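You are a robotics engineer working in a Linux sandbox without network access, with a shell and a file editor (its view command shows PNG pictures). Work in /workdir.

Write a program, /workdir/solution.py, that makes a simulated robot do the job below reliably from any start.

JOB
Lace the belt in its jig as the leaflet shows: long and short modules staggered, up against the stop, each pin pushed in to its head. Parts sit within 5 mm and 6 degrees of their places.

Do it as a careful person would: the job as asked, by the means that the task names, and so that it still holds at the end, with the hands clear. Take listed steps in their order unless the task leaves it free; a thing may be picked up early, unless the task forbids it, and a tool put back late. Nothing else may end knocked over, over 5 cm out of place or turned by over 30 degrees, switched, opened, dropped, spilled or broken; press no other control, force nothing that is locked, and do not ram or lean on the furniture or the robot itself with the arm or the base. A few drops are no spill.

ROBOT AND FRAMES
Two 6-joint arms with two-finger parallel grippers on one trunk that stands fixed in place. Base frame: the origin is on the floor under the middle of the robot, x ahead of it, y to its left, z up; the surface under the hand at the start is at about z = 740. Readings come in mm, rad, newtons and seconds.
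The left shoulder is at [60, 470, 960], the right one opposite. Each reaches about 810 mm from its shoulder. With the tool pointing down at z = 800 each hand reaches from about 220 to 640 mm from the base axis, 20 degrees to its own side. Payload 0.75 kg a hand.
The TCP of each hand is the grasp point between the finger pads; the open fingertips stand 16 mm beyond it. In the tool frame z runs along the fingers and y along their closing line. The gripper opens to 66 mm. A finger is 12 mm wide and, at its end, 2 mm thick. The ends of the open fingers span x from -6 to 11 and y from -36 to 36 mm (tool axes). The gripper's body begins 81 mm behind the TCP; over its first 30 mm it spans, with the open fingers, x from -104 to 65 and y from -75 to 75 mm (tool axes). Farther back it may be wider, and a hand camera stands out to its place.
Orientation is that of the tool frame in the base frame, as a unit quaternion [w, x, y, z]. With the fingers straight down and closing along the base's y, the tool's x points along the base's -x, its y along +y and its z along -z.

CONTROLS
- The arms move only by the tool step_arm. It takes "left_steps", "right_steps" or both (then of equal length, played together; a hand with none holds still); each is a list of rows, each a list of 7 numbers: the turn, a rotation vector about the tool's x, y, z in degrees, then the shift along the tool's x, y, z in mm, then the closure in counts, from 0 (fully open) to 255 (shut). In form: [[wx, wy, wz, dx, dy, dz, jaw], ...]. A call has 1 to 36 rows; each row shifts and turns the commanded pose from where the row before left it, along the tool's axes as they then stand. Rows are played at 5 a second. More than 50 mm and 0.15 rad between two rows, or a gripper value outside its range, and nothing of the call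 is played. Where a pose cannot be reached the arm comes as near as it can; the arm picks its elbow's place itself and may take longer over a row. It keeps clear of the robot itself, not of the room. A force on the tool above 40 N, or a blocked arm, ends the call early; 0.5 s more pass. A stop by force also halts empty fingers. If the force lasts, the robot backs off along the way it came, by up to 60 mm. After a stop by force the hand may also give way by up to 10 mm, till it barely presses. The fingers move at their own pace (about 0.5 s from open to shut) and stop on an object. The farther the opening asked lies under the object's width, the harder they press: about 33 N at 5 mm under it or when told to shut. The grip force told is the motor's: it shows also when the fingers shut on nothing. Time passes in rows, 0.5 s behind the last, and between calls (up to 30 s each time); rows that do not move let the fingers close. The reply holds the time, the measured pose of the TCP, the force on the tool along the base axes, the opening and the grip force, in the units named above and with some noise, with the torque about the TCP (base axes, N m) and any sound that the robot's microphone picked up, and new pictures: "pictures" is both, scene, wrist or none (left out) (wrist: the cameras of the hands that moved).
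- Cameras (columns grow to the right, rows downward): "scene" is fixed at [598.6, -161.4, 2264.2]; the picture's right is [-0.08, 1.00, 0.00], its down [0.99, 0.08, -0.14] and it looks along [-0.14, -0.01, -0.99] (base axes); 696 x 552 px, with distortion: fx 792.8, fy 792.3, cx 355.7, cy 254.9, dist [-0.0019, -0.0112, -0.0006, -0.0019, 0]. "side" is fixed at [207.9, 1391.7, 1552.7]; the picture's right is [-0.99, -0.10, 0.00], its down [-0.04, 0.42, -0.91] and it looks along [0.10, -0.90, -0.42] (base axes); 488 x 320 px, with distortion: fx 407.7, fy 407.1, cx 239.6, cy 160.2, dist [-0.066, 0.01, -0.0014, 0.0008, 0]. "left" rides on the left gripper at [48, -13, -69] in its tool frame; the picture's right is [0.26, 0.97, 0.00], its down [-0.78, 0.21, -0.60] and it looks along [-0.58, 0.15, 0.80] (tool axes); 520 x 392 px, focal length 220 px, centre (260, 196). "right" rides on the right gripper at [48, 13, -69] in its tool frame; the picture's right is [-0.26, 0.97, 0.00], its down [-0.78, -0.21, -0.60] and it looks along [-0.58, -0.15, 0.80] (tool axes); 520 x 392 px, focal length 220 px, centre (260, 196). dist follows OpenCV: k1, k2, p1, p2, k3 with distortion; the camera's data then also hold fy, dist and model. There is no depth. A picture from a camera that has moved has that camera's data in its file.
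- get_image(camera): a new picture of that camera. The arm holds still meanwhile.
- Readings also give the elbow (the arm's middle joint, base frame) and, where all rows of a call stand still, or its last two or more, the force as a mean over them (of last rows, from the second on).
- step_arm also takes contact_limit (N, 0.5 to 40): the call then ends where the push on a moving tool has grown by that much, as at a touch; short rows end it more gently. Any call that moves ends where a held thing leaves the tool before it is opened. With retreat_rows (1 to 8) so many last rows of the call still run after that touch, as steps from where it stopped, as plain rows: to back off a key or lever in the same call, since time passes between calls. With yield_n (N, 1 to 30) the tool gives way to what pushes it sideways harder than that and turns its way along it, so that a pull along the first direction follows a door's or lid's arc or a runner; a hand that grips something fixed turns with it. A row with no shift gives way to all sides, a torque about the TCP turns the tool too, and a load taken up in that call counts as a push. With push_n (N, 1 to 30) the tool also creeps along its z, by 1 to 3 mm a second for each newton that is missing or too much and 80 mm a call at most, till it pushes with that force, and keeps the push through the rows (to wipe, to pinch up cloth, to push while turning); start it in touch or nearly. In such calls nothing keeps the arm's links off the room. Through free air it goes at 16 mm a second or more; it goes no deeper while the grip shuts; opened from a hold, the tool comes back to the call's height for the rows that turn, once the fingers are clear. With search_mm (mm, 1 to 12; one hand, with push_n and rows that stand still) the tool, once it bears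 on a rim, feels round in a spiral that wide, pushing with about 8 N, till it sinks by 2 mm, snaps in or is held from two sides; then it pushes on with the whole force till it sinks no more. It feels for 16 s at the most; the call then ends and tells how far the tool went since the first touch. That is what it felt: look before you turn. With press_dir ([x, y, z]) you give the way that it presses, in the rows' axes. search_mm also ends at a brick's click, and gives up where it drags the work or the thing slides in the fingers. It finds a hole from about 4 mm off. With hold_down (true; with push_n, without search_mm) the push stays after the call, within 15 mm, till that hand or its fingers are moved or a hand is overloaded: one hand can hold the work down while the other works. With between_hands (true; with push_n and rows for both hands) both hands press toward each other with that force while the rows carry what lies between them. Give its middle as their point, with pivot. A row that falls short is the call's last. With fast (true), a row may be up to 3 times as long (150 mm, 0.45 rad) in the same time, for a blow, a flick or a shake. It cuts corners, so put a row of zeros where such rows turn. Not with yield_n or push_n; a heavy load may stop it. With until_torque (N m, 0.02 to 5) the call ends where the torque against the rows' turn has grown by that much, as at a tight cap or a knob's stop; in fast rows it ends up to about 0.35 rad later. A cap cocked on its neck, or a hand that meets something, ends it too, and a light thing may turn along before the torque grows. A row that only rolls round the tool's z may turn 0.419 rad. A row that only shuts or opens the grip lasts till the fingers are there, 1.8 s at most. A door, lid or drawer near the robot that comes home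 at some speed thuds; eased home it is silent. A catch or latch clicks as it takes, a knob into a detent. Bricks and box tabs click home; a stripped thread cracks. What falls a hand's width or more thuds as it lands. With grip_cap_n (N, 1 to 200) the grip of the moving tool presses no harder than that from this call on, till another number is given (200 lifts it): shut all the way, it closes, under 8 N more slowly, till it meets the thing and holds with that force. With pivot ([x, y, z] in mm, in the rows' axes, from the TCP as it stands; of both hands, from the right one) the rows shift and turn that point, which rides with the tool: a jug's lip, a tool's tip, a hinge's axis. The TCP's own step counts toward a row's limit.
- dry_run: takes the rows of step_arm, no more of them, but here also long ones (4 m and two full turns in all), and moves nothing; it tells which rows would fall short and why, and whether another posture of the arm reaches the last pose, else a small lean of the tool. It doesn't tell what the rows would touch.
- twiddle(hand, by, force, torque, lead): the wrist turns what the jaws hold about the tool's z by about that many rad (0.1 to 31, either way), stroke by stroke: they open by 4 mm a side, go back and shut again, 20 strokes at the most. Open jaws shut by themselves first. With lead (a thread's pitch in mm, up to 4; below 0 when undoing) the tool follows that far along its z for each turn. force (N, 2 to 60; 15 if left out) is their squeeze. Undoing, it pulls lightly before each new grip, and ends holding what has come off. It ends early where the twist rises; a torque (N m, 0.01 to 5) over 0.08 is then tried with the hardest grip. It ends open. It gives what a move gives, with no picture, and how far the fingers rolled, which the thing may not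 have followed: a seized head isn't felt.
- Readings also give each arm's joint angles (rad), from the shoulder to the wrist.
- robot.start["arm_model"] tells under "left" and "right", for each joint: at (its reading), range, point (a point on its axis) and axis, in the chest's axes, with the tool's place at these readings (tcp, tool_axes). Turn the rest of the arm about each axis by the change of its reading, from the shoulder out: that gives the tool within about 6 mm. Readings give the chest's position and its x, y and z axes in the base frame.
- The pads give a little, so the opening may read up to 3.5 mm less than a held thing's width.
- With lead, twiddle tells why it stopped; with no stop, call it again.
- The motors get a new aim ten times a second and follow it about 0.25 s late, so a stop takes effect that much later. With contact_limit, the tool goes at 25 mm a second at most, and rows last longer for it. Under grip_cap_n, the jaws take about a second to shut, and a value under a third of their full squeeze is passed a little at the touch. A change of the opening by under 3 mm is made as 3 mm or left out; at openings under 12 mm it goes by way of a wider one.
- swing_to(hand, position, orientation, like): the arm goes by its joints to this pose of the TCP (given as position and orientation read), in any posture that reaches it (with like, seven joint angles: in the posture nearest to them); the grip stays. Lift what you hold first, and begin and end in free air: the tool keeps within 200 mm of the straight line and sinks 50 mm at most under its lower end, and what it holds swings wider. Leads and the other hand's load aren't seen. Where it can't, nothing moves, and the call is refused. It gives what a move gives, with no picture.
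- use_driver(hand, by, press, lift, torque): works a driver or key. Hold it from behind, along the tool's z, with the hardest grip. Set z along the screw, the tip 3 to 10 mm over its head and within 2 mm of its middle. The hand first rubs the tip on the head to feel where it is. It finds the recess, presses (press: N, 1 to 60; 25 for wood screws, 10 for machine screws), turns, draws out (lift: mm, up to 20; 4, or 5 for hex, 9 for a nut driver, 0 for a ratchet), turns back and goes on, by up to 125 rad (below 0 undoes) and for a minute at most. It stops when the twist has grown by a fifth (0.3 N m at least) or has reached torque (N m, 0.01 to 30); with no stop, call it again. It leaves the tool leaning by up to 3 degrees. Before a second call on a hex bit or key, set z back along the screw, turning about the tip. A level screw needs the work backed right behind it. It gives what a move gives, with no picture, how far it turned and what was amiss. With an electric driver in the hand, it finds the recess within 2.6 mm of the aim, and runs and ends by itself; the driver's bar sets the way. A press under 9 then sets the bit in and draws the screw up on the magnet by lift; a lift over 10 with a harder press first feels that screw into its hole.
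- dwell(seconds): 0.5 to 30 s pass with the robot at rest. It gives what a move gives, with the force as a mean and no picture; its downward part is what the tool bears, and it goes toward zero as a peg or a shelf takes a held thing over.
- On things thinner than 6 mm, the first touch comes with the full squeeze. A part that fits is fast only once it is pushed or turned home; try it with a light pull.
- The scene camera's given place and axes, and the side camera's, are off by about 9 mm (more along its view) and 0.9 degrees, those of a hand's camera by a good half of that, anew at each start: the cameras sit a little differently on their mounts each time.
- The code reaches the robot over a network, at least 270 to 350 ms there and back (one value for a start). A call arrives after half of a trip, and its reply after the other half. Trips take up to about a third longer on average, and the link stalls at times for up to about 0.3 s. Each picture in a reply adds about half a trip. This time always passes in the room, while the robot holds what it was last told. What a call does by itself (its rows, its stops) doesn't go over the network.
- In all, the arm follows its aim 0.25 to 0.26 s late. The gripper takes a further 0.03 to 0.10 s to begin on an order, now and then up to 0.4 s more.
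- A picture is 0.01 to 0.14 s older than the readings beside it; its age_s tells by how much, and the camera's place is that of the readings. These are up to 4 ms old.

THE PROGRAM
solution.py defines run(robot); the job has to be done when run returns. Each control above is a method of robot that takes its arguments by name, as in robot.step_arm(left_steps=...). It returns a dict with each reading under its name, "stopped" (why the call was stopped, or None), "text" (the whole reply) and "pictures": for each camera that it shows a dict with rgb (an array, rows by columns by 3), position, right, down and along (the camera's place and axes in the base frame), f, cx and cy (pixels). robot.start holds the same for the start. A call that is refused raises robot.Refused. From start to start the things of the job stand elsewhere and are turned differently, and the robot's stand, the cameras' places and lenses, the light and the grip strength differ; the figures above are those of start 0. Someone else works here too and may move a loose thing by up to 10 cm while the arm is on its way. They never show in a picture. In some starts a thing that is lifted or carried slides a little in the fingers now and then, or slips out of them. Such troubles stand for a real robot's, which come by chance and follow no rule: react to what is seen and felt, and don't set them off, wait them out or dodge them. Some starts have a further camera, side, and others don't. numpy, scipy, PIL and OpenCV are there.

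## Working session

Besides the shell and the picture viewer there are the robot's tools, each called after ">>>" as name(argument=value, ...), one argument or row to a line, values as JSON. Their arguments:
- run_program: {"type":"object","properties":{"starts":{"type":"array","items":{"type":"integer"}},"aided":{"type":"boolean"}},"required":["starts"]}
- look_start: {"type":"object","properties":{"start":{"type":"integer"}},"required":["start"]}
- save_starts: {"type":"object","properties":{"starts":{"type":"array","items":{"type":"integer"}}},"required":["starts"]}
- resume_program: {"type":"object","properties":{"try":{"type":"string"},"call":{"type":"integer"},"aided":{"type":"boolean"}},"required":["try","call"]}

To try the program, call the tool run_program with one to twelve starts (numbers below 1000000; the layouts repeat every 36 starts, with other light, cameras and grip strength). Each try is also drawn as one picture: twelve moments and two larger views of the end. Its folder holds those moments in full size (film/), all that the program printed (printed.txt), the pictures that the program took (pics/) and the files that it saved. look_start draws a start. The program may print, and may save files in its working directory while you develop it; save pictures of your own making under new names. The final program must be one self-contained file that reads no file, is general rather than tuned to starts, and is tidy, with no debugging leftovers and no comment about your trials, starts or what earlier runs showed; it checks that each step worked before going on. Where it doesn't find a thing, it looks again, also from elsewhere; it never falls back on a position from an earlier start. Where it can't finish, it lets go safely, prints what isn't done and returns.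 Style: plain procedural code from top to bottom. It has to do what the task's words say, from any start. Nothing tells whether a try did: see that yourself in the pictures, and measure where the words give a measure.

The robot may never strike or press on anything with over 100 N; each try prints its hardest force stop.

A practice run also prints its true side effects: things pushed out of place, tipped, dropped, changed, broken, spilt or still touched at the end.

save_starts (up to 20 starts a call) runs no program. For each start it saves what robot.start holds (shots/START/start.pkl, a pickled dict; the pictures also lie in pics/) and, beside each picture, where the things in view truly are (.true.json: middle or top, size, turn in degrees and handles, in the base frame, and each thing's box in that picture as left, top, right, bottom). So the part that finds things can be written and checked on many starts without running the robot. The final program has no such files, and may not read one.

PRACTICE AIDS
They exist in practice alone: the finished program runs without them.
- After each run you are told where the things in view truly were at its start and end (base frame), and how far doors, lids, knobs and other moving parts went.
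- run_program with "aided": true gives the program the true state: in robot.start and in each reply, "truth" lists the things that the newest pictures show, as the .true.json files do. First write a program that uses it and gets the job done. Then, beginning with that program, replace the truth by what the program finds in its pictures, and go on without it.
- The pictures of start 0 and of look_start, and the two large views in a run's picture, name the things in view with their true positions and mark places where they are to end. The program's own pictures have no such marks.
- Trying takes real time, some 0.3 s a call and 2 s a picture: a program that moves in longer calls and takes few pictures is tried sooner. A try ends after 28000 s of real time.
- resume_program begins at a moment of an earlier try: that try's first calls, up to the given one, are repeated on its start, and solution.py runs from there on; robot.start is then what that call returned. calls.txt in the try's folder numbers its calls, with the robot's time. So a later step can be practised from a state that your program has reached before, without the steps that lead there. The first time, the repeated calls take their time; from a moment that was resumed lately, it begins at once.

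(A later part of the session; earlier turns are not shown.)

```bash
cd /workdir && cat src/40_filter.py src/50_search.py
```

```text
# ---------------------------------------------------------------- the arms' geometry

def new_arm(start, hand):
    model = start["arm_model"][hand]
    axes, points = np.array(model["axis"])[JOINTS], np.array(model["point"])[JOINTS]
    base = shift(*start["chest position"])
    return SimpleNamespace(
        base=base, shoulder=apply(base, points[1]), points=points, axes=axes / norm(axes, axis=1, keepdims=True),
        at=np.array(model["at"])[JOINTS], limits=np.array(model["range"])[JOINTS],
        tool=pose(model["tcp"], Rotation.from_matrix(np.array(model["tool_axes"]).T).as_matrix()),
        joints=np.array(model["at"])[JOINTS], command=None, jaw=0.0, opening=FULL_OPENING, held=None,
        drift=np.zeros(6), drift_variance=SCATTER ** 2)


def forward(arm, joints):
    """The tool's pose at these joint angles, and the twist of each joint."""
    frame, axes, points = arm.base, [], []
    for axis, point, angle in zip(arm.axes, arm.points, joints - arm.at):
        axes.append(frame[:3, :3] @ axis)
        points.append(apply(frame, point))
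        spin = cv2.Rodrigues(axis * angle)[0]
        frame = frame @ pose(point - spin @ point, spin)
    return frame @ arm.tool, np.hstack([np.cross(points, axes), axes]).T


def refine(arm, joints, target):
    for _ in range(3):
        frame, twists = forward(arm, joints)
        joints = joints + np.linalg.lstsq(adjoint(inv(frame)) @ twists, to_twist(inv(frame) @ target), rcond=None)[0]
    return joints


def inverse(arm, target):
    """Joint angles for a tool pose with the elbow up and the wrist bent down, or None out of reach."""
    wrist = target[:3, 3] - HAND_LENGTH * target[:3, 2] - arm.shoulder
    if not 150 < norm(wrist) < ARM_LENGTH - 4:
        return None
    bend = 2 * np.arccos(norm(wrist) / ARM_LENGTH)
    joints = np.array([arm.axes[0, 2] * np.arctan2(wrist[1], wrist[0]),
                       np.arccos(wrist[2] / norm(wrist)) - bend / 2 - ELBOW_OFFSET, bend + ELBOW_OFFSET, 0, 1, 0])
    for joint, column in ((3, 2), (4, 2), (5, 0)):
        frame, twists = forward(arm, joints)
        axis, now, goal = twists[3:, joint], frame[:3, column], target[:3, column]
        joints[joint] += np.arctan2(axis @ np.cross(now, goal), now @ goal - (axis @ now) * (axis @ goal))
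    return refine(arm, joints, target)


# ---------------------------------------------------------------- the filter

def put(w, name, value, spread, parent=None):
    """Enter a pose or a set of joint errors into the filter, or start it afresh."""
    index = w.index.setdefault(name, slice(6 * len(w.index), 6 * len(w.index) + 6))
    w.cov = np.pad(w.cov, (0, 6 * len(w.index) - len(w.cov)))
    w.value[name], w.parent[name] = value, parent
    w.cov[index, :] = w.cov[:, index] = 0
    w.cov[index, index] = np.diag(np.square(spread))


def loosen(w, name, spread, about=np.eye(4)):
    """Allow for a thing having been moved; about is a frame given in the thing's own."""
    root = adjoint(about) * spread
    w.cov[w.index[name], w.index[name]] += root @ root.T


def joint_errors(w, hand):
    return w.value[hand + " zero"] + w.value[hand + " bend"]


def chain(w, name):
    """Pose of a hand, camera or thing in the base frame, and its twist for each number in the filter."""
    jac = np.zeros((6, len(w.cov)))
    if name in HANDS:
        frame, twists = forward(w.arm[name], w.arm[name].joints + joint_errors(w, name))
        jac[:, w.index[name + " zero"]] = jac[:, w.index[name + " bend"]] = twists
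        return frame, jac
    frame, jac = chain(w, w.parent[name]) if w.parent[name] else (np.eye(4), jac)
    frame = frame @ w.value[name]
    jac[:, w.index[name]] += adjoint(frame)
    return frame, jac


def where(w, name):
    return chain(w, name)[0]


def relative(w, camera, name):
    """Pose of a thing in a camera's frame, and its twist for each number in the filter."""
    (eye, eye_jac), (frame, jac) = chain(w, camera), chain(w, name)
    return inv(eye) @ frame, adjoint(inv(frame)) @ (jac - eye_jac)


def update(w, camera, name, seen, noise):
    """Iterated Kalman step for one thing as one camera sees it."""
    before, change = dict(w.value), np.zeros(len(w.cov))
    for _ in range(3):
        place, jac = relative(w, camera, name)
        miss = to_twist(inv(seen.place) @ place) - jac @ change
        gain = w.cov @ jac.T @ inv(np.eye(6) + seen.information @ (jac @ w.cov @ jac.T + noise))
        change = gain @ (seen.pull - seen.information @ miss)
        for key, value in before.items():
            step = change[w.index[key]]
            w.value[key] = value + step if value.ndim == 1 else value @ from_twist(step)
    w.cov -= gain @ seen.information @ jac @ w.cov
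    w.cov = (w.cov + w.cov.T) / 2


def take_readings(w, reply):
    """Note joints and openings; the errors that change with posture fade as the joints move."""
    for hand, arm in w.arm.items():
        joints = np.array(reply[hand + "_joint angles"])[JOINTS]
        read = pose(reply[hand + "_position"], Rotation.from_quat(np.roll(reply[hand + "_orientation"], -1)).as_matrix())
        frame, twists = forward(arm, joints)
        scale = np.array([0.01, 0.01, 0.01, 1, 1, 1])
        jac = np.vstack([scale[:, None] * (adjoint(inv(frame)) @ twists), np.eye(6)])
        joints = joints + np.linalg.lstsq(jac, np.r_[scale * to_twist(inv(frame) @ read), np.zeros(6)], rcond=None)[0]
        moved, index = np.abs(joints - arm.joints), w.index[hand + " bend"]
        keep = np.exp(-norm(moved * (1, 1, 1, 0.5, 0.5, 0.25)) / 0.7)
        w.value[hand + " bend"] = w.value[hand + " bend"] * keep
        w.cov[index, :] *= keep
        w.cov[:, index] *= keep
        w.cov[index, index] += np.diag((1 - keep ** 2) * np.square(BEND_SPREAD) + np.minimum(moved / 3, 0.0005) ** 2)
        arm.joints, arm.opening = joints, reply[hand + "_opening"]


def new_world(robot):
    start = robot.start
    w = SimpleNamespace(robot=robot, value={}, parent={}, index={}, cov=np.zeros((0, 0)), kind={}, laid={},
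                        threaded=set(), laced=set(), leaflet=np.zeros((0, 3)),
                        arm={hand: new_arm(start, hand) for hand in HANDS})
    put(w, "scene camera", stated_camera(start["pictures"]["scene"]), amounts(10, 10, 15, 1, 1, 1))
    for hand in HANDS:
        put(w, hand + " zero", np.zeros(6), np.radians([1.5, 1.5, 1.5, 2.2, 2.2, 2.2]))
        put(w, hand + " bend", np.zeros(6), BEND_SPREAD)
        put(w, hand + " fingers", np.eye(4), np.zeros(6), hand)
    take_readings(w, start)
    for hand in HANDS:
        mount = inv(where(w, hand)) @ stated_camera(start["pictures"][hand])
        put(w, hand + " camera", mount, amounts(4, 4, 5, 0.6, 0.6, 0.6), hand)
    return w


# ---------------------------------------------------------------- looking

def visible_edges(w, view, name, place):
    eye, kind = inv(place)[:3, 3], w.kind.get(name)
    if kind is None:
        samples = finger_edges(w.arm[w.parent[name]].opening)
    else:
        samples = module_edges(kind, eye) if kind in CELLS else jig_edges(eye) if kind == "jig" else pin_edges(eye)
    points = apply(place, samples[:, :3])
    x, y = project(view.picture, points).T
    rows, columns = view.hidden.shape
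    inside = (points[:, 2] > 25) & (x > 3) & (x < columns - 4) & (y > 3) & (y < rows - 4)
    if kind is None:
        return samples[inside]
    inside[inside] = ~view.hidden[y[inside].astype(int), x[inside].astype(int)]
    frame = where(w, name)
    for other in w.kind:
        if inside.any() and other != name and w.kind[other] in CELLS:
            into = inv(where(w, other)) @ frame
            inside[inside] = ~covered(w.kind[other], apply(into, samples[inside, :3]), apply(into, eye))
    return samples[inside]


def sighting_noise(middle, eye):
    """Covariance of the error that all edges of one thing in one picture share."""
    ray = eye - middle
    far = max(norm(ray) / 100, 0.8)
    along = pose(middle, Rotation.align_vectors([ray], [(0, 0, 1)])[0].as_matrix())
    root = adjoint(along) * amounts(0.08 * far, 0.08 * far, 0.18 * far ** 2, 0.2 * far, 0.2 * far, 0.05 * far)
    return root @ root.T


def measure(w, view, name, widest=7.0):
    """Fit one thing's edges and feed the filter, unless its place is more than widest mm in doubt."""
    mean, jac = relative(w, view.camera, name)
    samples = visible_edges(w, view, name, mean)
    if len(samples) < 24:
        return False
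    noise = sighting_noise(samples[:, :3].mean(0), inv(mean)[:3, 3])
    variances, directions = np.linalg.eigh(jac @ w.cov @ jac.T + noise)
    root = directions * np.sqrt(np.maximum(variances, 0))
    pixels, normals, motion = linearise(view.picture, mean, samples)
    spread = np.percentile(norm(motion @ root, axis=(1, 2)), 70)
    if spread * np.median(apply(mean, samples[:, :3])[:, 2]) / view.picture["f"] > widest:
        return False
    if spread < 1.6:
        best = fit_edges(view, samples, mean, root, np.zeros(6), 2.0 + 2 * spread)
    else:
        fits = [fit_edges(view, samples, mean, root, start, min(3.0 + spread / 2, 14.0))
                for start in likely_starts(view, samples, pixels, normals, motion @ root, spread)]
        best = max(fits, key=lambda fit: fit.quality - 0.002 * fit.surprise ** 2)
        samples = visible_edges(w, view, name, best.place)
        if len(samples) < 24:
            return False
        best = fit_edges(view, samples, mean, root, np.linalg.solve(root, to_twist(inv(mean) @ best.place)), 3.0)
    view.quality[name] = best.quality
    if best.quality < GOOD_FIT or best.surprise > 7:
        return False
    update(w, view.camera, name, best, noise)
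    view.seen.add(name)
    return True


def follow(w, view, name, widest, shifts, about=np.eye(4)):
    """Measure a thing that may have shifted by any of these growing amounts; the least that fits well counts."""
    start, outcomes = (w.value, w.cov), []
    for level, spread in enumerate(shifts):
        w.value, w.cov = dict(start[0]), start[1].copy()
        loosen(w, name, spread, about)
        if measure(w, view, name, widest + 4 * norm(spread[:3]) * level):
            outcomes.append((view.quality[name] - 0.1 * level, view.quality[name], w.value, w.cov))
        if name not in view.quality or name in view.seen and view.quality[name] >= SURE_FIT:
            break
    w.value, w.cov = start
    if outcomes:
        _, view.quality[name], w.value, w.cov = max(outcomes, key=lambda outcome: outcome[0])
    return bool(outcomes)


def new_view(w, source, picture):
    image = balanced(picture["rgb"])
    hidden = np.zeros(image.shape[:2], bool)
    if source in HANDS:
        hidden = finger_mask(picture, w.value[source + " camera"], w.arm[source].opening)
    return SimpleNamespace(picture=picture, camera=source + " camera", hidden=hidden, seen=set(), quality={},
                           channels=np.stack([contrast(image, channel) for channel in CHANNELS]))


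def snapshot(w, source):
    return new_view(w, source, w.robot.get_image(camera=source)["pictures"][source])


def measure_around(w, view, but=None):
    """Measure the things near a hand camera that have not been tried in this view, nearest first."""
    eye = where(w, view.camera)[:3, 3]
    distance = {name: norm(where(w, name)[:3, 3] - eye) for name in w.kind}
    distance["jig"] -= 150
    for name in sorted(distance, key=distance.get):
        if distance[name] < 300 and name not in view.quality and name != but:
            pushed = [amounts(2.5, 2.5, 0, 0, 0, 2.5)] if name in w.laid.values() and distance[name] < 150 else []
            follow(w, view, name, 80.0 if name == "jig" else 5.0, [np.zeros(6), *pushed])


# ---------------------------------------------------------------- searching

def loose(w, kind):
    return [name for name in w.kind if w.kind[name] == kind and name not in w.laid.values() and not w.parent[name]]


def missing(w, kind):
    """How many things of a kind are neither in the belt nor known to lie somewhere."""
    return (ROWS - 1 - len(w.laced) if kind == "pin" else ROWS) - list(w.kind.values()).count(kind)


def over_plate(w, place, margin=0.0):
    x, y = (inv(where(w, "jig")) @ place)[:2, 3]
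    return -margin < x < JIG_WIDTH + margin and -JIG_LENGTH - margin < y < margin


def taken(w, kind, place, but=None):
    """Whether a sighting falls on a thing that is known already."""
    for name, other in w.kind.items():
        offset = np.abs((inv(where(w, name)) @ place)[:2, 3])
        if name != but and (other in CELLS and kind in CELLS and (offset < (CELLS[other] * CELL / 2, 22)).all()
                            or other == kind == "pin" and (offset < (90, 9)).all()):
            return True
    return False


def sightings(w, view, kind, region, least_score, but=None):
    """Rough poses of the things of one kind that a view shows, leaving out known ones."""
    camera, level, places = where(w, view.camera), TABLE + PIN_REST * (kind == "pin"), []
    for score, place in detect(view.picture, camera, kind, level, region, view.hidden):
        on_plate = shift(*(camera[:3, 3] - place[:3, 3]) * JIG_HEIGHT / (camera[2, 3] - level)) @ place
        place = on_plate if kind in CELLS and over_plate(w, on_plate) else place
        if score > least_score and not taken(w, kind, place, but):
            places.append(place)
    return places


def anchor(w, view, name, kind, place, afresh=True):
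    """Take a rough pose as a measurement, then fit the edges, also for a thing that lies on another."""
    saved, close = (dict(w.value), w.cov.copy(), dict(w.kind)), view.camera != "scene camera"
    if afresh:
        put(w, name, place, amounts(60, 60, 7, 0, 1.5, 30) if kind == "pin" else amounts(60, 60, 0.05, 0.05, 0.05, 30))
    w.kind[name] = kind
    information = np.diag(np.r_[[4.0 ** -2 if close else 2.0 ** -2] * 2, 0, 0, 0, np.radians(2.5) ** -2])
    sighting = SimpleNamespace(place=inv(where(w, view.camera)) @ place, information=information, pull=np.zeros(6))
    update(w, view.camera, name, sighting, np.zeros((6, 6)))
    tumbled = [amounts(4, 4, 10, 12 * (kind in CELLS), 9, 2)] * (close and kind != "jig")
    view.seen.discard(name)
    if follow(w, view, name, 40.0, [np.zeros(6), *tumbled]):
        return True
    w.value, w.cov, w.kind = saved
    return False


def shows_head(w, view, name):
    """Whether the end of a pin that is taken for its point is too wide for that."""
    grid = [[(x, y, 0) for y in np.arange(-8, 8.1, 0.25)] for x in np.arange(-4, 9, 0.5) - PIN_HALF]
    pixels = project(view.picture, apply(relative(w, view.camera, name)[0], grid)).astype(np.float32)
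    blue = cv2.remap(view.channels[CHANNELS.index("pin")], pixels, None, cv2.INTER_LINEAR)
    return (blue > 0.45 * blue.max()).sum(1).max() * 0.25 > 8.5


def spot(w, view, name):
    """Find a thing that a hand camera does not show where it was expected."""
    kind, guess, jac = w.kind[name], where(w, name), relative(w, view.camera, name)[1]
    x, y = guess[:2, 3]
    places = sightings(w, view, kind, (x - 210, x + 210, y - 210, y + 210), 0.55, name)
    places = [place @ turn("z", 180) if abs(wrap(heading(place) - heading(guess))) > 90 else place for place in places]
    places.sort(key=lambda place: norm(place[:3, 3] - guess[:3, 3]) + abs(wrap(heading(place) - heading(guess))))
    camera_known = np.trace((jac @ w.cov @ jac.T)[:2, :2]) < 12 ** 2
    return any(anchor(w, view, name, kind, place, camera_known) for place in places[:2])


def find_jig(w, view):
    found = detect(view.picture, where(w, view.camera), "jig", TABLE + JIG_HEIGHT, BENCH, view.hidden)
    return any(score > 0.65 and anchor(w, view, "jig", "jig", place) for score, place in found[:1])


def find_loose(w, view, kind):
    """Enter the loose things of one kind that a view shows and that are not known yet."""
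    for place in sightings(w, view, kind, BENCH, 0.7):
        if missing(w, kind) > 0 and not taken(w, kind, place):
            name = next(name for name in (f"{kind} {number}" for number in range(1, 9)) if name not in w.kind)
            anchor(w, view, name, kind, place @ turn("z", 180 * (kind == "pin" and place[1, 0] > 0)))


def find_leaflet(w, view):
    """Points, in the jig's frame, on the leaflet, which stands beyond the stop and leans away from the robot."""
    corner = where(w, "jig")[:3, 3]
    xs, ys = corner[0] + np.arange(15, 240, 3.0), corner[1] + np.arange(-600, 450, 3.0)
    plane = np.stack([*np.meshgrid(xs, ys, indexing="ij"), np.full((len(xs), len(ys)), TABLE)], -1)
    pixels = project(view.picture, apply(inv(where(w, view.camera)), plane)).astype(np.float32)
    paper = (cv2.remap(view.channels[CHANNELS.index("module")], pixels, None, cv2.INTER_LINEAR) > 62).astype(np.uint8)
    paper = cv2.morphologyEx(paper, cv2.MORPH_CLOSE, np.ones((2, 2), np.uint8))
    shapes = cv2.findContours(paper, cv2.RETR_EXTERNAL, cv2.CHAIN_APPROX_SIMPLE)[0]
    if not shapes:
        return
    paper = cv2.drawContours(np.zeros_like(paper), [max(shapes, key=cv2.contourArea)], -1, 1, -1)
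    paper = cv2.morphologyEx(paper, cv2.MORPH_OPEN, cv2.getStructuringElement(cv2.MORPH_ELLIPSE, (13, 13)))
    columns = np.flatnonzero(paper.any(0))
    if len(columns) < 40:
        return
    front = np.c_[xs[paper.argmax(0)[columns]], ys[columns]]
    inner = front[len(front) // 4:-len(front) // 4]
    line = np.polyfit(inner[:, 1], inner[:, 0], 1)
    foot = front[np.abs(front[:, 0] - np.polyval(line, front[:, 1])) < 8, 1]
    lean = np.array([0.55, -0.55 * line[0], 1.0])
    points = [np.array([np.polyval(line, y), y, TABLE]) + height * lean
              for y in np.linspace(foot[0] - 8, foot[-1] + 8, 36) for height in range(0, 271, 10)]
    w.leaflet = apply(inv(where(w, "jig")), points)


def look(w, hand, sought=None):
    """Take a picture with a hand camera and measure all that it shows; search for the sought thing."""
    view, held = snapshot(w, hand), w.arm[hand].held
    if held:
        slides = amounts(0.3, 0.03, 0.3, 0.05, 0.5, 0.05), amounts(2, 0.5, 2, 1.5, 5, 1.5), amounts(6, 1, 6, 3, 15, 3)
        follow(w, view, held, 20.0, slides, inv(w.value[held]) @ shift(z=TIP_Z - 4))
    saved = dict(w.value), w.cov.copy()
    if sought and not (measure(w, view, sought, 16.0) and view.quality[sought] >= SURE_FIT):
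        w.value, w.cov = saved
        view.seen.discard(sought)
        measure_around(w, view, sought)
        if not spot(w, view, sought):
            measure(w, view, sought, 16.0)
    measure_around(w, view, sought)
    return view
```

```bash
cd /workdir && cat src/60_move.py src/70_handle.py
```

```text
# ---------------------------------------------------------------- moving

def joints_for(w, hand, tool, margin=0.03):
    """The readings at which the tool truly has this pose, or None if the arm cannot take it."""
    arm = w.arm[hand]
    joints = inverse(arm, tool)
    if joints is None:
        return None
    joints = joints - joint_errors(w, hand)
    inside = (joints > arm.limits[:, 0] + margin).all() and (joints < arm.limits[:, 1] - margin).all()
    return joints if inside and joints[2] > 0.38 + margin and joints[4] > 0.15 + margin else None


def touches(tool, points, margin):
    """Whether any of the points comes within margin of the gripper's body."""
    local = apply(inv(tool), points)
    return any(((local > low - margin) & (local < high + margin)).all(1).any() for low, high in GRIPPER)


def near_leaflet(w, tool, margin):
    return "jig" in w.kind and touches(inv(where(w, "jig")) @ tool, w.leaflet, margin)


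def fingers_touch(tool, opening, points):
    x, y, z = apply(inv(tool), points).T
    up, out = TIP_Z - z, np.abs(y) - opening / 2
    return ((up > -1) & (up < 70) & (out > -1) & (out < 3 + 0.42 * up)
            & (x > TIP_BACK - 1.5 - 0.36 * up) & (x < TIP_FRONT + 1.5 + 0.2 * up)).any()


def slack(arm, joints):
    """How far the command has to lead these joints at rest, and the dead band to either side of that."""
    reach = np.array([1.0, norm(forward(arm, joints)[0][:2, 3] - arm.shoulder[:2]) / 1000])
    return reach @ SAG + arm.drift, reach @ DEAD_BAND


def play_rows(w, hand, commands):
    """Send joint commands as rows of step_arm."""
    arm = w.arm[hand]
    for first in range(0, len(commands), 36):
        rows = []
        for joints in commands[first:first + 36]:
            target = forward(arm, joints)[0]
            step = to_twist(inv(arm.command) @ target)
            rows.append([*np.degrees(step[3:]).tolist(), *step[:3].tolist(), arm.jaw])
            arm.command = target
        reply = w.robot.step_arm(**{hand + "_steps": rows}, pictures="none")
        take_readings(w, reply)
        if reply["stopped"]:
            arm.command = forward(arm, arm.joints + slack(arm, arm.joints)[0])[0]
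            arm.drift_variance = arm.drift_variance + 0.01 ** 2
            raise Trouble(f"the {hand} arm was stopped ({reply['stopped']})")


def drive(w, hand, goals, speed=30.0, touching=False):
    """Go through joint readings, each joint led by its dead band, and leave the joints unstrained."""
    arm = w.arm[hand]
    start, commands = arm.joints, []
    for origin, goal in zip([start, *goals], goals):
        way = goal - origin
        length = max(norm(way[:3]) * 560, norm(way[3:5]) * 340, abs(way[3]) * 280 + abs(way[5]) * 280)
        shares = np.linspace(0, 1, int(length / speed) + 2)[1:]
        if goal is goals[-1] and length / len(shares) > 8:
            shares = np.r_[shares[:-1], 1 - np.array([0.4, 0.12]) / len(shares), 1]
        sense, (lead, band) = np.sign(way) * (np.abs(way) > 0.0004), slack(arm, goal)
        commands += [origin + share * way + lead + sense * band for share in shares]
    play_rows(w, hand, commands + [commands[-1]] * 2 + [goals[-1] + lead])
    arm.drift_variance = arm.drift_variance + 0.0004 ** 2 + (0.006 * norm(goals[-1] - start)) ** 2
    if not touching:
        gain = np.abs(sense) * arm.drift_variance / (arm.drift_variance + SCATTER ** 2)
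        arm.drift = np.clip(arm.drift + gain * np.clip(goals[-1] - arm.joints, -0.012, 0.012), -0.03, 0.03)
        arm.drift_variance = arm.drift_variance * (1 - gain)


def move(w, hand, tools, speed=30.0, touching=False):
    goals = [joints_for(w, hand, tool, 0.0) for tool in tools]
    if any(goal is None for goal in goals):
        raise Trouble(f"the {hand} arm cannot reach a pose on its way")
    drive(w, hand, goals, speed, touching)


def push_along(w, tools, way, most_lag):
    """Take the right hand through these poses one by one; False once it lags along the way by more than most_lag."""
    for tool in tools:
        move(w, "right", [tool], 4.0, touching=True)
        if (tool - where(w, "right"))[:3, 3] @ way > most_lag:
            return False
    return True


def rise(w, hand, by, speed=15.0):
    """Move a hand straight up or down, or by the shoulder alone where that cannot be done."""
    goal = joints_for(w, hand, shift(z=by) @ where(w, hand), -0.02)
    drive(w, hand, [w.arm[hand].joints - np.eye(6)[1] * by / 600 if goal is None else goal], speed, touching=True)


def nudge(w, hand, point, target, tolerance):
    """One small move of a point that rides on the tool; the sticky joints take part only where it pays."""
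    arm = w.arm[hand]
    tool, twists = forward(arm, arm.joints + joint_errors(w, hand))
    jac = adjoint(inv(tool @ point)) @ twists / tolerance[:, None]
    error = to_twist(inv(tool @ point) @ target) / tolerance
    options = []
    for big in product((False, True), repeat=3):
        use, step = np.r_[big, True, True, True], np.zeros(6)
        step[use] = np.linalg.solve(jac[:, use].T @ jac[:, use] + 100 * np.eye(use.sum()), jac[:, use].T @ error)
        options.append((norm(jac @ step - error) ** 2 + norm(jac * SCATTER * use) ** 2, step))
    drive(w, hand, [arm.joints + min(options, key=lambda option: option[0])[1]], 6.0)


def settle(w, hand, point, target, tolerance, tries=6):
    """Nudge until the point is within tolerance of the target; returns the worst share of the tolerance."""
    for remaining in range(tries, -1, -1):
        worst = np.abs(to_twist(inv(where(w, hand) @ point) @ target) / tolerance).max()
        if worst <= 1 or not remaining:
            return worst
        nudge(w, hand, point, target, tolerance)


def raised(tool, height):
    return shift(z=max(height - tool[2, 3], 0.0)) @ tool


def half_size(kind):
    return (PIN_HALF, HEAD_RADIUS) if kind == "pin" else (CELLS[kind] * CELL / 2, HINGE + RADIUS)


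def lowest(w, hand, joints):
    """Height of the lowest of the fingertips and the corners of what they hold."""
    arm, points = w.arm[hand], [(0, 0, TIP_Z)]
    if arm.held:
        x, y = half_size(w.kind[arm.held])
        points += list(apply(w.value[arm.held], list(product((-x, x), (-y, y), (0,)))))
    return apply(forward(arm, joints + joint_errors(w, hand))[0], points)[:, 2].min()


def crossing(w, hand, start, end):
    """Joint readings on the way between two postures, lifted at the shoulder where the hand would dip."""
    floor, way = min(lowest(w, hand, start), lowest(w, hand, end)), []
    for joints in np.linspace(start, end, 2 + int(np.abs(end - start).max() / 0.4))[1:]:
        radius = norm(forward(w.arm[hand], joints)[0][:2, 3] - w.arm[hand].shoulder[:2])
        way.append(joints - np.eye(6)[1] * max(floor - lowest(w, hand, joints), 0) / radius)
    return way


def travel(w, hand, tool, height):
    """Rise to a height, cross over by the joints, round the leaflet if need be, and sink to the pose."""
    arm = w.arm[hand]
    here, goal = where(w, hand), joints_for(w, hand, tool, 0.0)
    if goal is None:
        raise Trouble(f"the {hand} arm cannot reach a pose on its way")
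    for back in (0, 60, 120, 180):
        ends = [raised(here, height), shift(x=-back) @ raised(here, height),
                shift(x=-back) @ raised(tool, height), raised(tool, height)]
        stops = [joints for joints in (arm.joints, *(joints_for(w, hand, end, 0.0) for end in ends), goal)
                 if joints is not None]
        path = np.vstack([np.linspace(a, b, 10) for a, b in zip(stops, stops[1:])])
        if not any(near_leaflet(w, forward(arm, joints + joint_errors(w, hand))[0], 8.0) for joints in path):
            break
    goals = [joints for a, b in zip(stops, stops[1:]) if norm(b - a) > 0.004 for joints in crossing(w, hand, a, b)]
    drive(w, hand, goals or [goal])


def set_opening(w, hand, opening):
    arm = w.arm[hand]
    arm.jaw = float(np.round(255 * (1 - opening / FULL_OPENING)))
    take_readings(w, w.robot.step_arm(**{hand + "_steps": [[0, 0, 0, 0, 0, 0, arm.jaw]] * 2}, pictures="none"))


def take_command(w, hand):
    """Make the commanded pose a known one again; the hand must be in free air."""
    arm = w.arm[hand]
    arm.drift, arm.drift_variance = np.zeros(6), SCATTER ** 2
    arm.command = forward(arm, arm.joints + slack(arm, arm.joints)[0])[0]
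    orientation = np.roll(Rotation.from_matrix(arm.command[:3, :3]).as_quat(), 1)
    take_readings(w, w.robot.swing_to(hand=hand, position=arm.command[:3, 3].tolist(), orientation=orientation.tolist(),
                                      like=np.insert(arm.joints, 2, 0.0).tolist()))


def park(w, hand, outward):
    """Put an arm aside, turned outward from straight ahead by so many degrees."""
    arm = w.arm[hand]
    azimuth = outward * np.sign(arm.shoulder[1])
    tool = lying(*arm.shoulder[:2], TABLE + 190, azimuth) @ shift(x=290) @ turn("y", 180)
    if norm(where(w, hand)[:2, 3] - tool[:2, 3]) > 40:
        travel(w, hand, tool, max(where(w, hand)[2, 3], TABLE + 130))


# ---------------------------------------------------------------- picking up and setting down

def pinch(tilt, tip):
    """The tool facing along y and leaning back by tilt, with the middle of its fingers' ends at tip."""
    facing = pose(rotation=[[0, 1, 0], [1, 0, 0], [0, 0, -1]])
    return shift(*tip) @ turn("x", tilt) @ facing @ shift(-(TIP_BACK + TIP_FRONT) / 2, 0, -TIP_Z)


def heel(tilt):
    """How far the rear corners of the leaning fingers' ends lie under their middles."""
    return (TIP_FRONT - TIP_BACK) / 2 * np.sin(np.radians(tilt))


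def skewed(grip, degrees):
    tip = shift(*apply(grip, (0, 0, TIP_Z)))
    return tip @ turn("z", degrees) @ inv(tip) @ grip


def knuckle_grip(kind, cell, tilt):
    """The tool, in a module's frame, with its fingers in the gaps beside one rear knuckle."""
    return pinch(tilt, (knuckle_x(kind, cell), -HINGE - 0.5, 3.0 + heel(tilt)))


def across_grip(x, tilt):
    """The tool, in a module's frame, with its fingers outside the ends of two opposite knuckles."""
    return shift(x=x) @ turn("z", -90) @ pinch(tilt, (0, 3.0 * (tilt > 15), 2.0 + heel(tilt)))


def pin_grip(tilt, depth=5.5):
    return shift(x=PIN_REACH - PIN_HALF) @ turn("z", 90) @ pinch(tilt, (0, 0, -depth))


def opening_for(kind, grip):
    return FULL_OPENING if kind in CELLS and abs(grip[1, 1]) > 0.7 else PINCH_OPENING


def upper_sides(w, but=None):
    """Points all over the upper sides of the jig and of the things that lie about."""
    points = []
    for name, kind in w.kind.items():
        if name != but and not w.parent[name]:
            top = {"jig": FENCE_HEIGHT, "pin": PIN_RADIUS}.get(kind, THICK)
            boxes = [(*box, top) for box in outline(kind)[0]] + [(0, JIG_WIDTH, -JIG_LENGTH, 0, 0)] * (kind == "jig")
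            grids = [np.mgrid[x0:x1:(2 + (x1 - x0) // 3) * 1j, y0:y1:(2 + abs(y1 - y0) // 3) * 1j, z:z:1j]
                     for x0, x1, y0, y1, z in boxes]
            points.append(apply(where(w, name), np.hstack([grid.reshape(3, -1) for grid in grids]).T))
    return np.vstack(points)


def ground(points, place, half):
    """Height of the highest of the points, or of the table, under a rectangle at this place."""
    under = (np.abs(apply(inv(lying(*place[:3, 3], heading(place))), points)[:, :2]) < half).all(1)
    return points[under, 2].max(initial=TABLE)


def can_work_at(w, hand, tool, margin, points=np.zeros((0, 3)), opening=PINCH_OPENING):
    """Whether the hand can sink to this pose from above, clear of the leaflet and of the points."""
    return (all(joints_for(w, hand, shift(z=z) @ tool, margin) is not None for z in (0, 70))
            and not near_leaflet(w, tool, 4.0) and not touches(tool, points, 4.0)
            and not any(fingers_touch(shift(z=z) @ tool, opening, points) for z in (0, 5, 10)))


def holding(w, hand):
    arm = w.arm[hand]
    return arm.held is not None and arm.opening > (6.5 if w.kind[arm.held] in CELLS else 2.0)


def check_load(w, hand):
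    """Make sure by feel and by sight that the load is still there, and learn how it sits in the fingers."""
    if not holding(w, hand) or w.arm[hand].held not in look(w, hand).seen:
        raise Trouble(f"the {hand} hand has lost its load")


def take(w, hand, name, half, grip):
    """Pinch a loose thing, whose frame is first turned by half (0 or 180 degrees), and lift it."""
    kind, planned = w.kind[name], where(w, name) @ turn("z", half)
    tip, tolerance = shift(z=TIP_Z), amounts(1.6, 1.3, 1.6, 1.5, 2, 1.5)
    loosen(w, name, amounts(1.5, 1.5, 0, 0, 0, 1.0))
    set_opening(w, hand, opening_for(kind, grip))
    for height in (70, 35, 17):
        if height == 70:
            travel(w, hand, shift(z=height) @ planned @ grip, TABLE + 90)
            take_command(w, hand)
        else:
            move(w, hand, [planned @ shift(z=height) @ grip], 15.0)
        view = look(w, hand, name)
        if name not in view.seen:
            del w.kind[name]
            raise Trouble(f"{name} is not where it was")
        if kind == "pin" and height == 70 and shows_head(w, view, name):
            put(w, name, where(w, name) @ turn("z", 180), amounts(3, 2, 5, 0, 1, 1))
        change, planned = inv(planned), where(w, name) @ turn("z", half)
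        if np.abs(to_twist(change @ planned) / amounts(12, 12, 9, 8, 8, 8)).max() > 1:
            raise Trouble(f"{name} lies otherwise than expected")
    settle(w, hand, tip, planned @ shift(z=height) @ grip @ tip, tolerance, 4)
    move(w, hand, [planned @ grip], 8.0)
    if settle(w, hand, tip, planned @ grip @ tip, tolerance, 4) > 2:
        raise Trouble(f"the fingers do not get down beside {name}")
    set_opening(w, hand, 0.0)
    skew = wrap(heading(grip @ turn("z", 90)), 90)
    in_hand = inv(where(w, hand)) @ planned @ grip @ inv(skewed(grip, -skew))
    in_hand = shift(y=-(in_hand @ skewed(grip, -skew))[1, 3]) @ in_hand
    put(w, name, in_hand, np.zeros(6), hand)
    loosen(w, name, amounts(0.8, 0.7, 0.8, 1.5, 1.0, 1.5) * (1 + abs(skew) / 7), inv(in_hand) @ tip)
    w.arm[hand].held = name
    if holding(w, hand):
        move(w, hand, [shift(z=z) @ planned @ grip for z in (12, CARRY_HEIGHT)], 12.0)
    check_load(w, hand)


def release(w, hand, level):
    """Open the fingers on a module that rests at this level, lift them off it and look at it."""
    arm = w.arm[hand]
    name, place, arm.held = arm.held, where(w, arm.held), None
    put(w, name, lying(*place[:2, 3], level, heading(place)), amounts(1.0, 1.0, 0.1, 0.1, 0.1, 1.5))
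    set_opening(w, hand, min(arm.opening + 9, FULL_OPENING))
    move(w, hand, [shift(z=z) @ where(w, hand) for z in (16, 40)], 10.0)
    if name not in look(w, hand, name).seen:
        del w.kind[name]
        raise Trouble(f"{name} is not where it was set down")


def let_go(w, hand):
    """Set down what a hand still holds, to be found anew, and lift the hand clear."""
    arm = w.arm[hand]
    if holding(w, hand):
        kind = w.kind[arm.held]
        level = ground(upper_sides(w), where(w, arm.held), half_size(kind)) + 2 + HEAD_RADIUS * (kind == "pin")
        rise(w, hand, min(level - lowest(w, hand, arm.joints), 0.0), 10.0)
    if arm.held:
        del w.kind[arm.held]
        w.parent[arm.held] = arm.held = None
    if arm.jaw == 255:
        set_opening(w, hand, min(arm.opening + 9, FULL_OPENING))
    if where(w, hand)[2, 3] < TABLE + 80:
        rise(w, hand, TABLE + 90 - where(w, hand)[2, 3])


def free_spots(w, name, next_grip):
    """Clear places on the table where the right hand can take a module with next_grip, nearest first."""
    start, others, spots = where(w, name), upper_sides(w, name), []
    room = np.add(half_size(w.kind[name]), (12, 18))
    for x, y, angle in product(range(240, 561, 20), range(-200, 221, 20), range(-180, 0, 30)):
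        halves = lying(x, y, TABLE, angle), lying(x, y, TABLE, angle + 180)
        if (not over_plate(w, halves[0], 90) and ground(others, halves[0], room) == TABLE
                and any(can_work_at(w, "right", spot @ next_grip, 0.2) for spot in halves)):
            spots += halves
    return sorted(spots, key=lambda spot: norm(spot[:3, 3] - start[:3, 3]) + abs(wrap(heading(spot) - heading(start))) / 2)


def bring_near(w, name, next_grip):
    """Move a module to where the right hand can take it; False if no hand can get at it."""
    kind, place, points, ways = w.kind[name], where(w, name), upper_sides(w), []
    grips = [(abs(tilt - 10) / 20 + abs(knuckle_x(kind, cell)) / 20 + abs(skew) / 10,
              skewed(knuckle_grip(kind, cell, tilt), skew))
             for cell, tilt, skew in product(range(0, CELLS[kind], 2), (0, 10, 20, 28, 35), (0, -10, 10, -20, 20))]
    grips += [(abs(tilt - 10) / 20 + 0.7 - x / 20 + abs(skew) / 10, skewed(across_grip(x, tilt), skew))
              for (x, skew), tilt in product(((0, 0), (0, 13), (-CELL, 0), (-CELL, -13)), (0, 10, 20, 28, 35))]
    for hand, half, (cost, grip) in product(HANDS, (0, 180), grips):
        joints = joints_for(w, hand, place @ turn("z", half) @ grip, 0.02)
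        if joints is not None:
            strain = max(0.8 - joints[2], 0.5 - joints[4], abs(joints[5]) - 2.7, 0) + 4 * max(joints[1] - 1.1, 0)
            ways.append((cost + 6 * strain + 3 * near_leaflet(w, place @ turn("z", half) @ grip, 15.0), hand, half, grip))
    spots = free_spots(w, name, next_grip)
    for _, hand, half, grip in sorted(ways, key=lambda way: way[0]):
        if can_work_at(w, hand, place @ turn("z", half) @ grip, 0.02, points, opening_for(kind, grip)):
            spot = next((spot for spot in spots if can_work_at(w, hand, spot @ turn("z", half) @ grip, 0.1)), None)
            if spot is not None:
                break
    else:
        return False
    park(w, "left" if hand == "right" else "right", 0)
    take(w, hand, name, half, grip)
    spot = spot @ turn("z", half)
    travel(w, hand, shift(z=22) @ spot @ inv(w.value[name]), where(w, hand)[2, 3])
    check_load(w, hand)
    move(w, hand, [shift(z=0.5) @ spot @ inv(w.value[name])], 8.0, touching=True)
    release(w, hand, TABLE)
    return True
```

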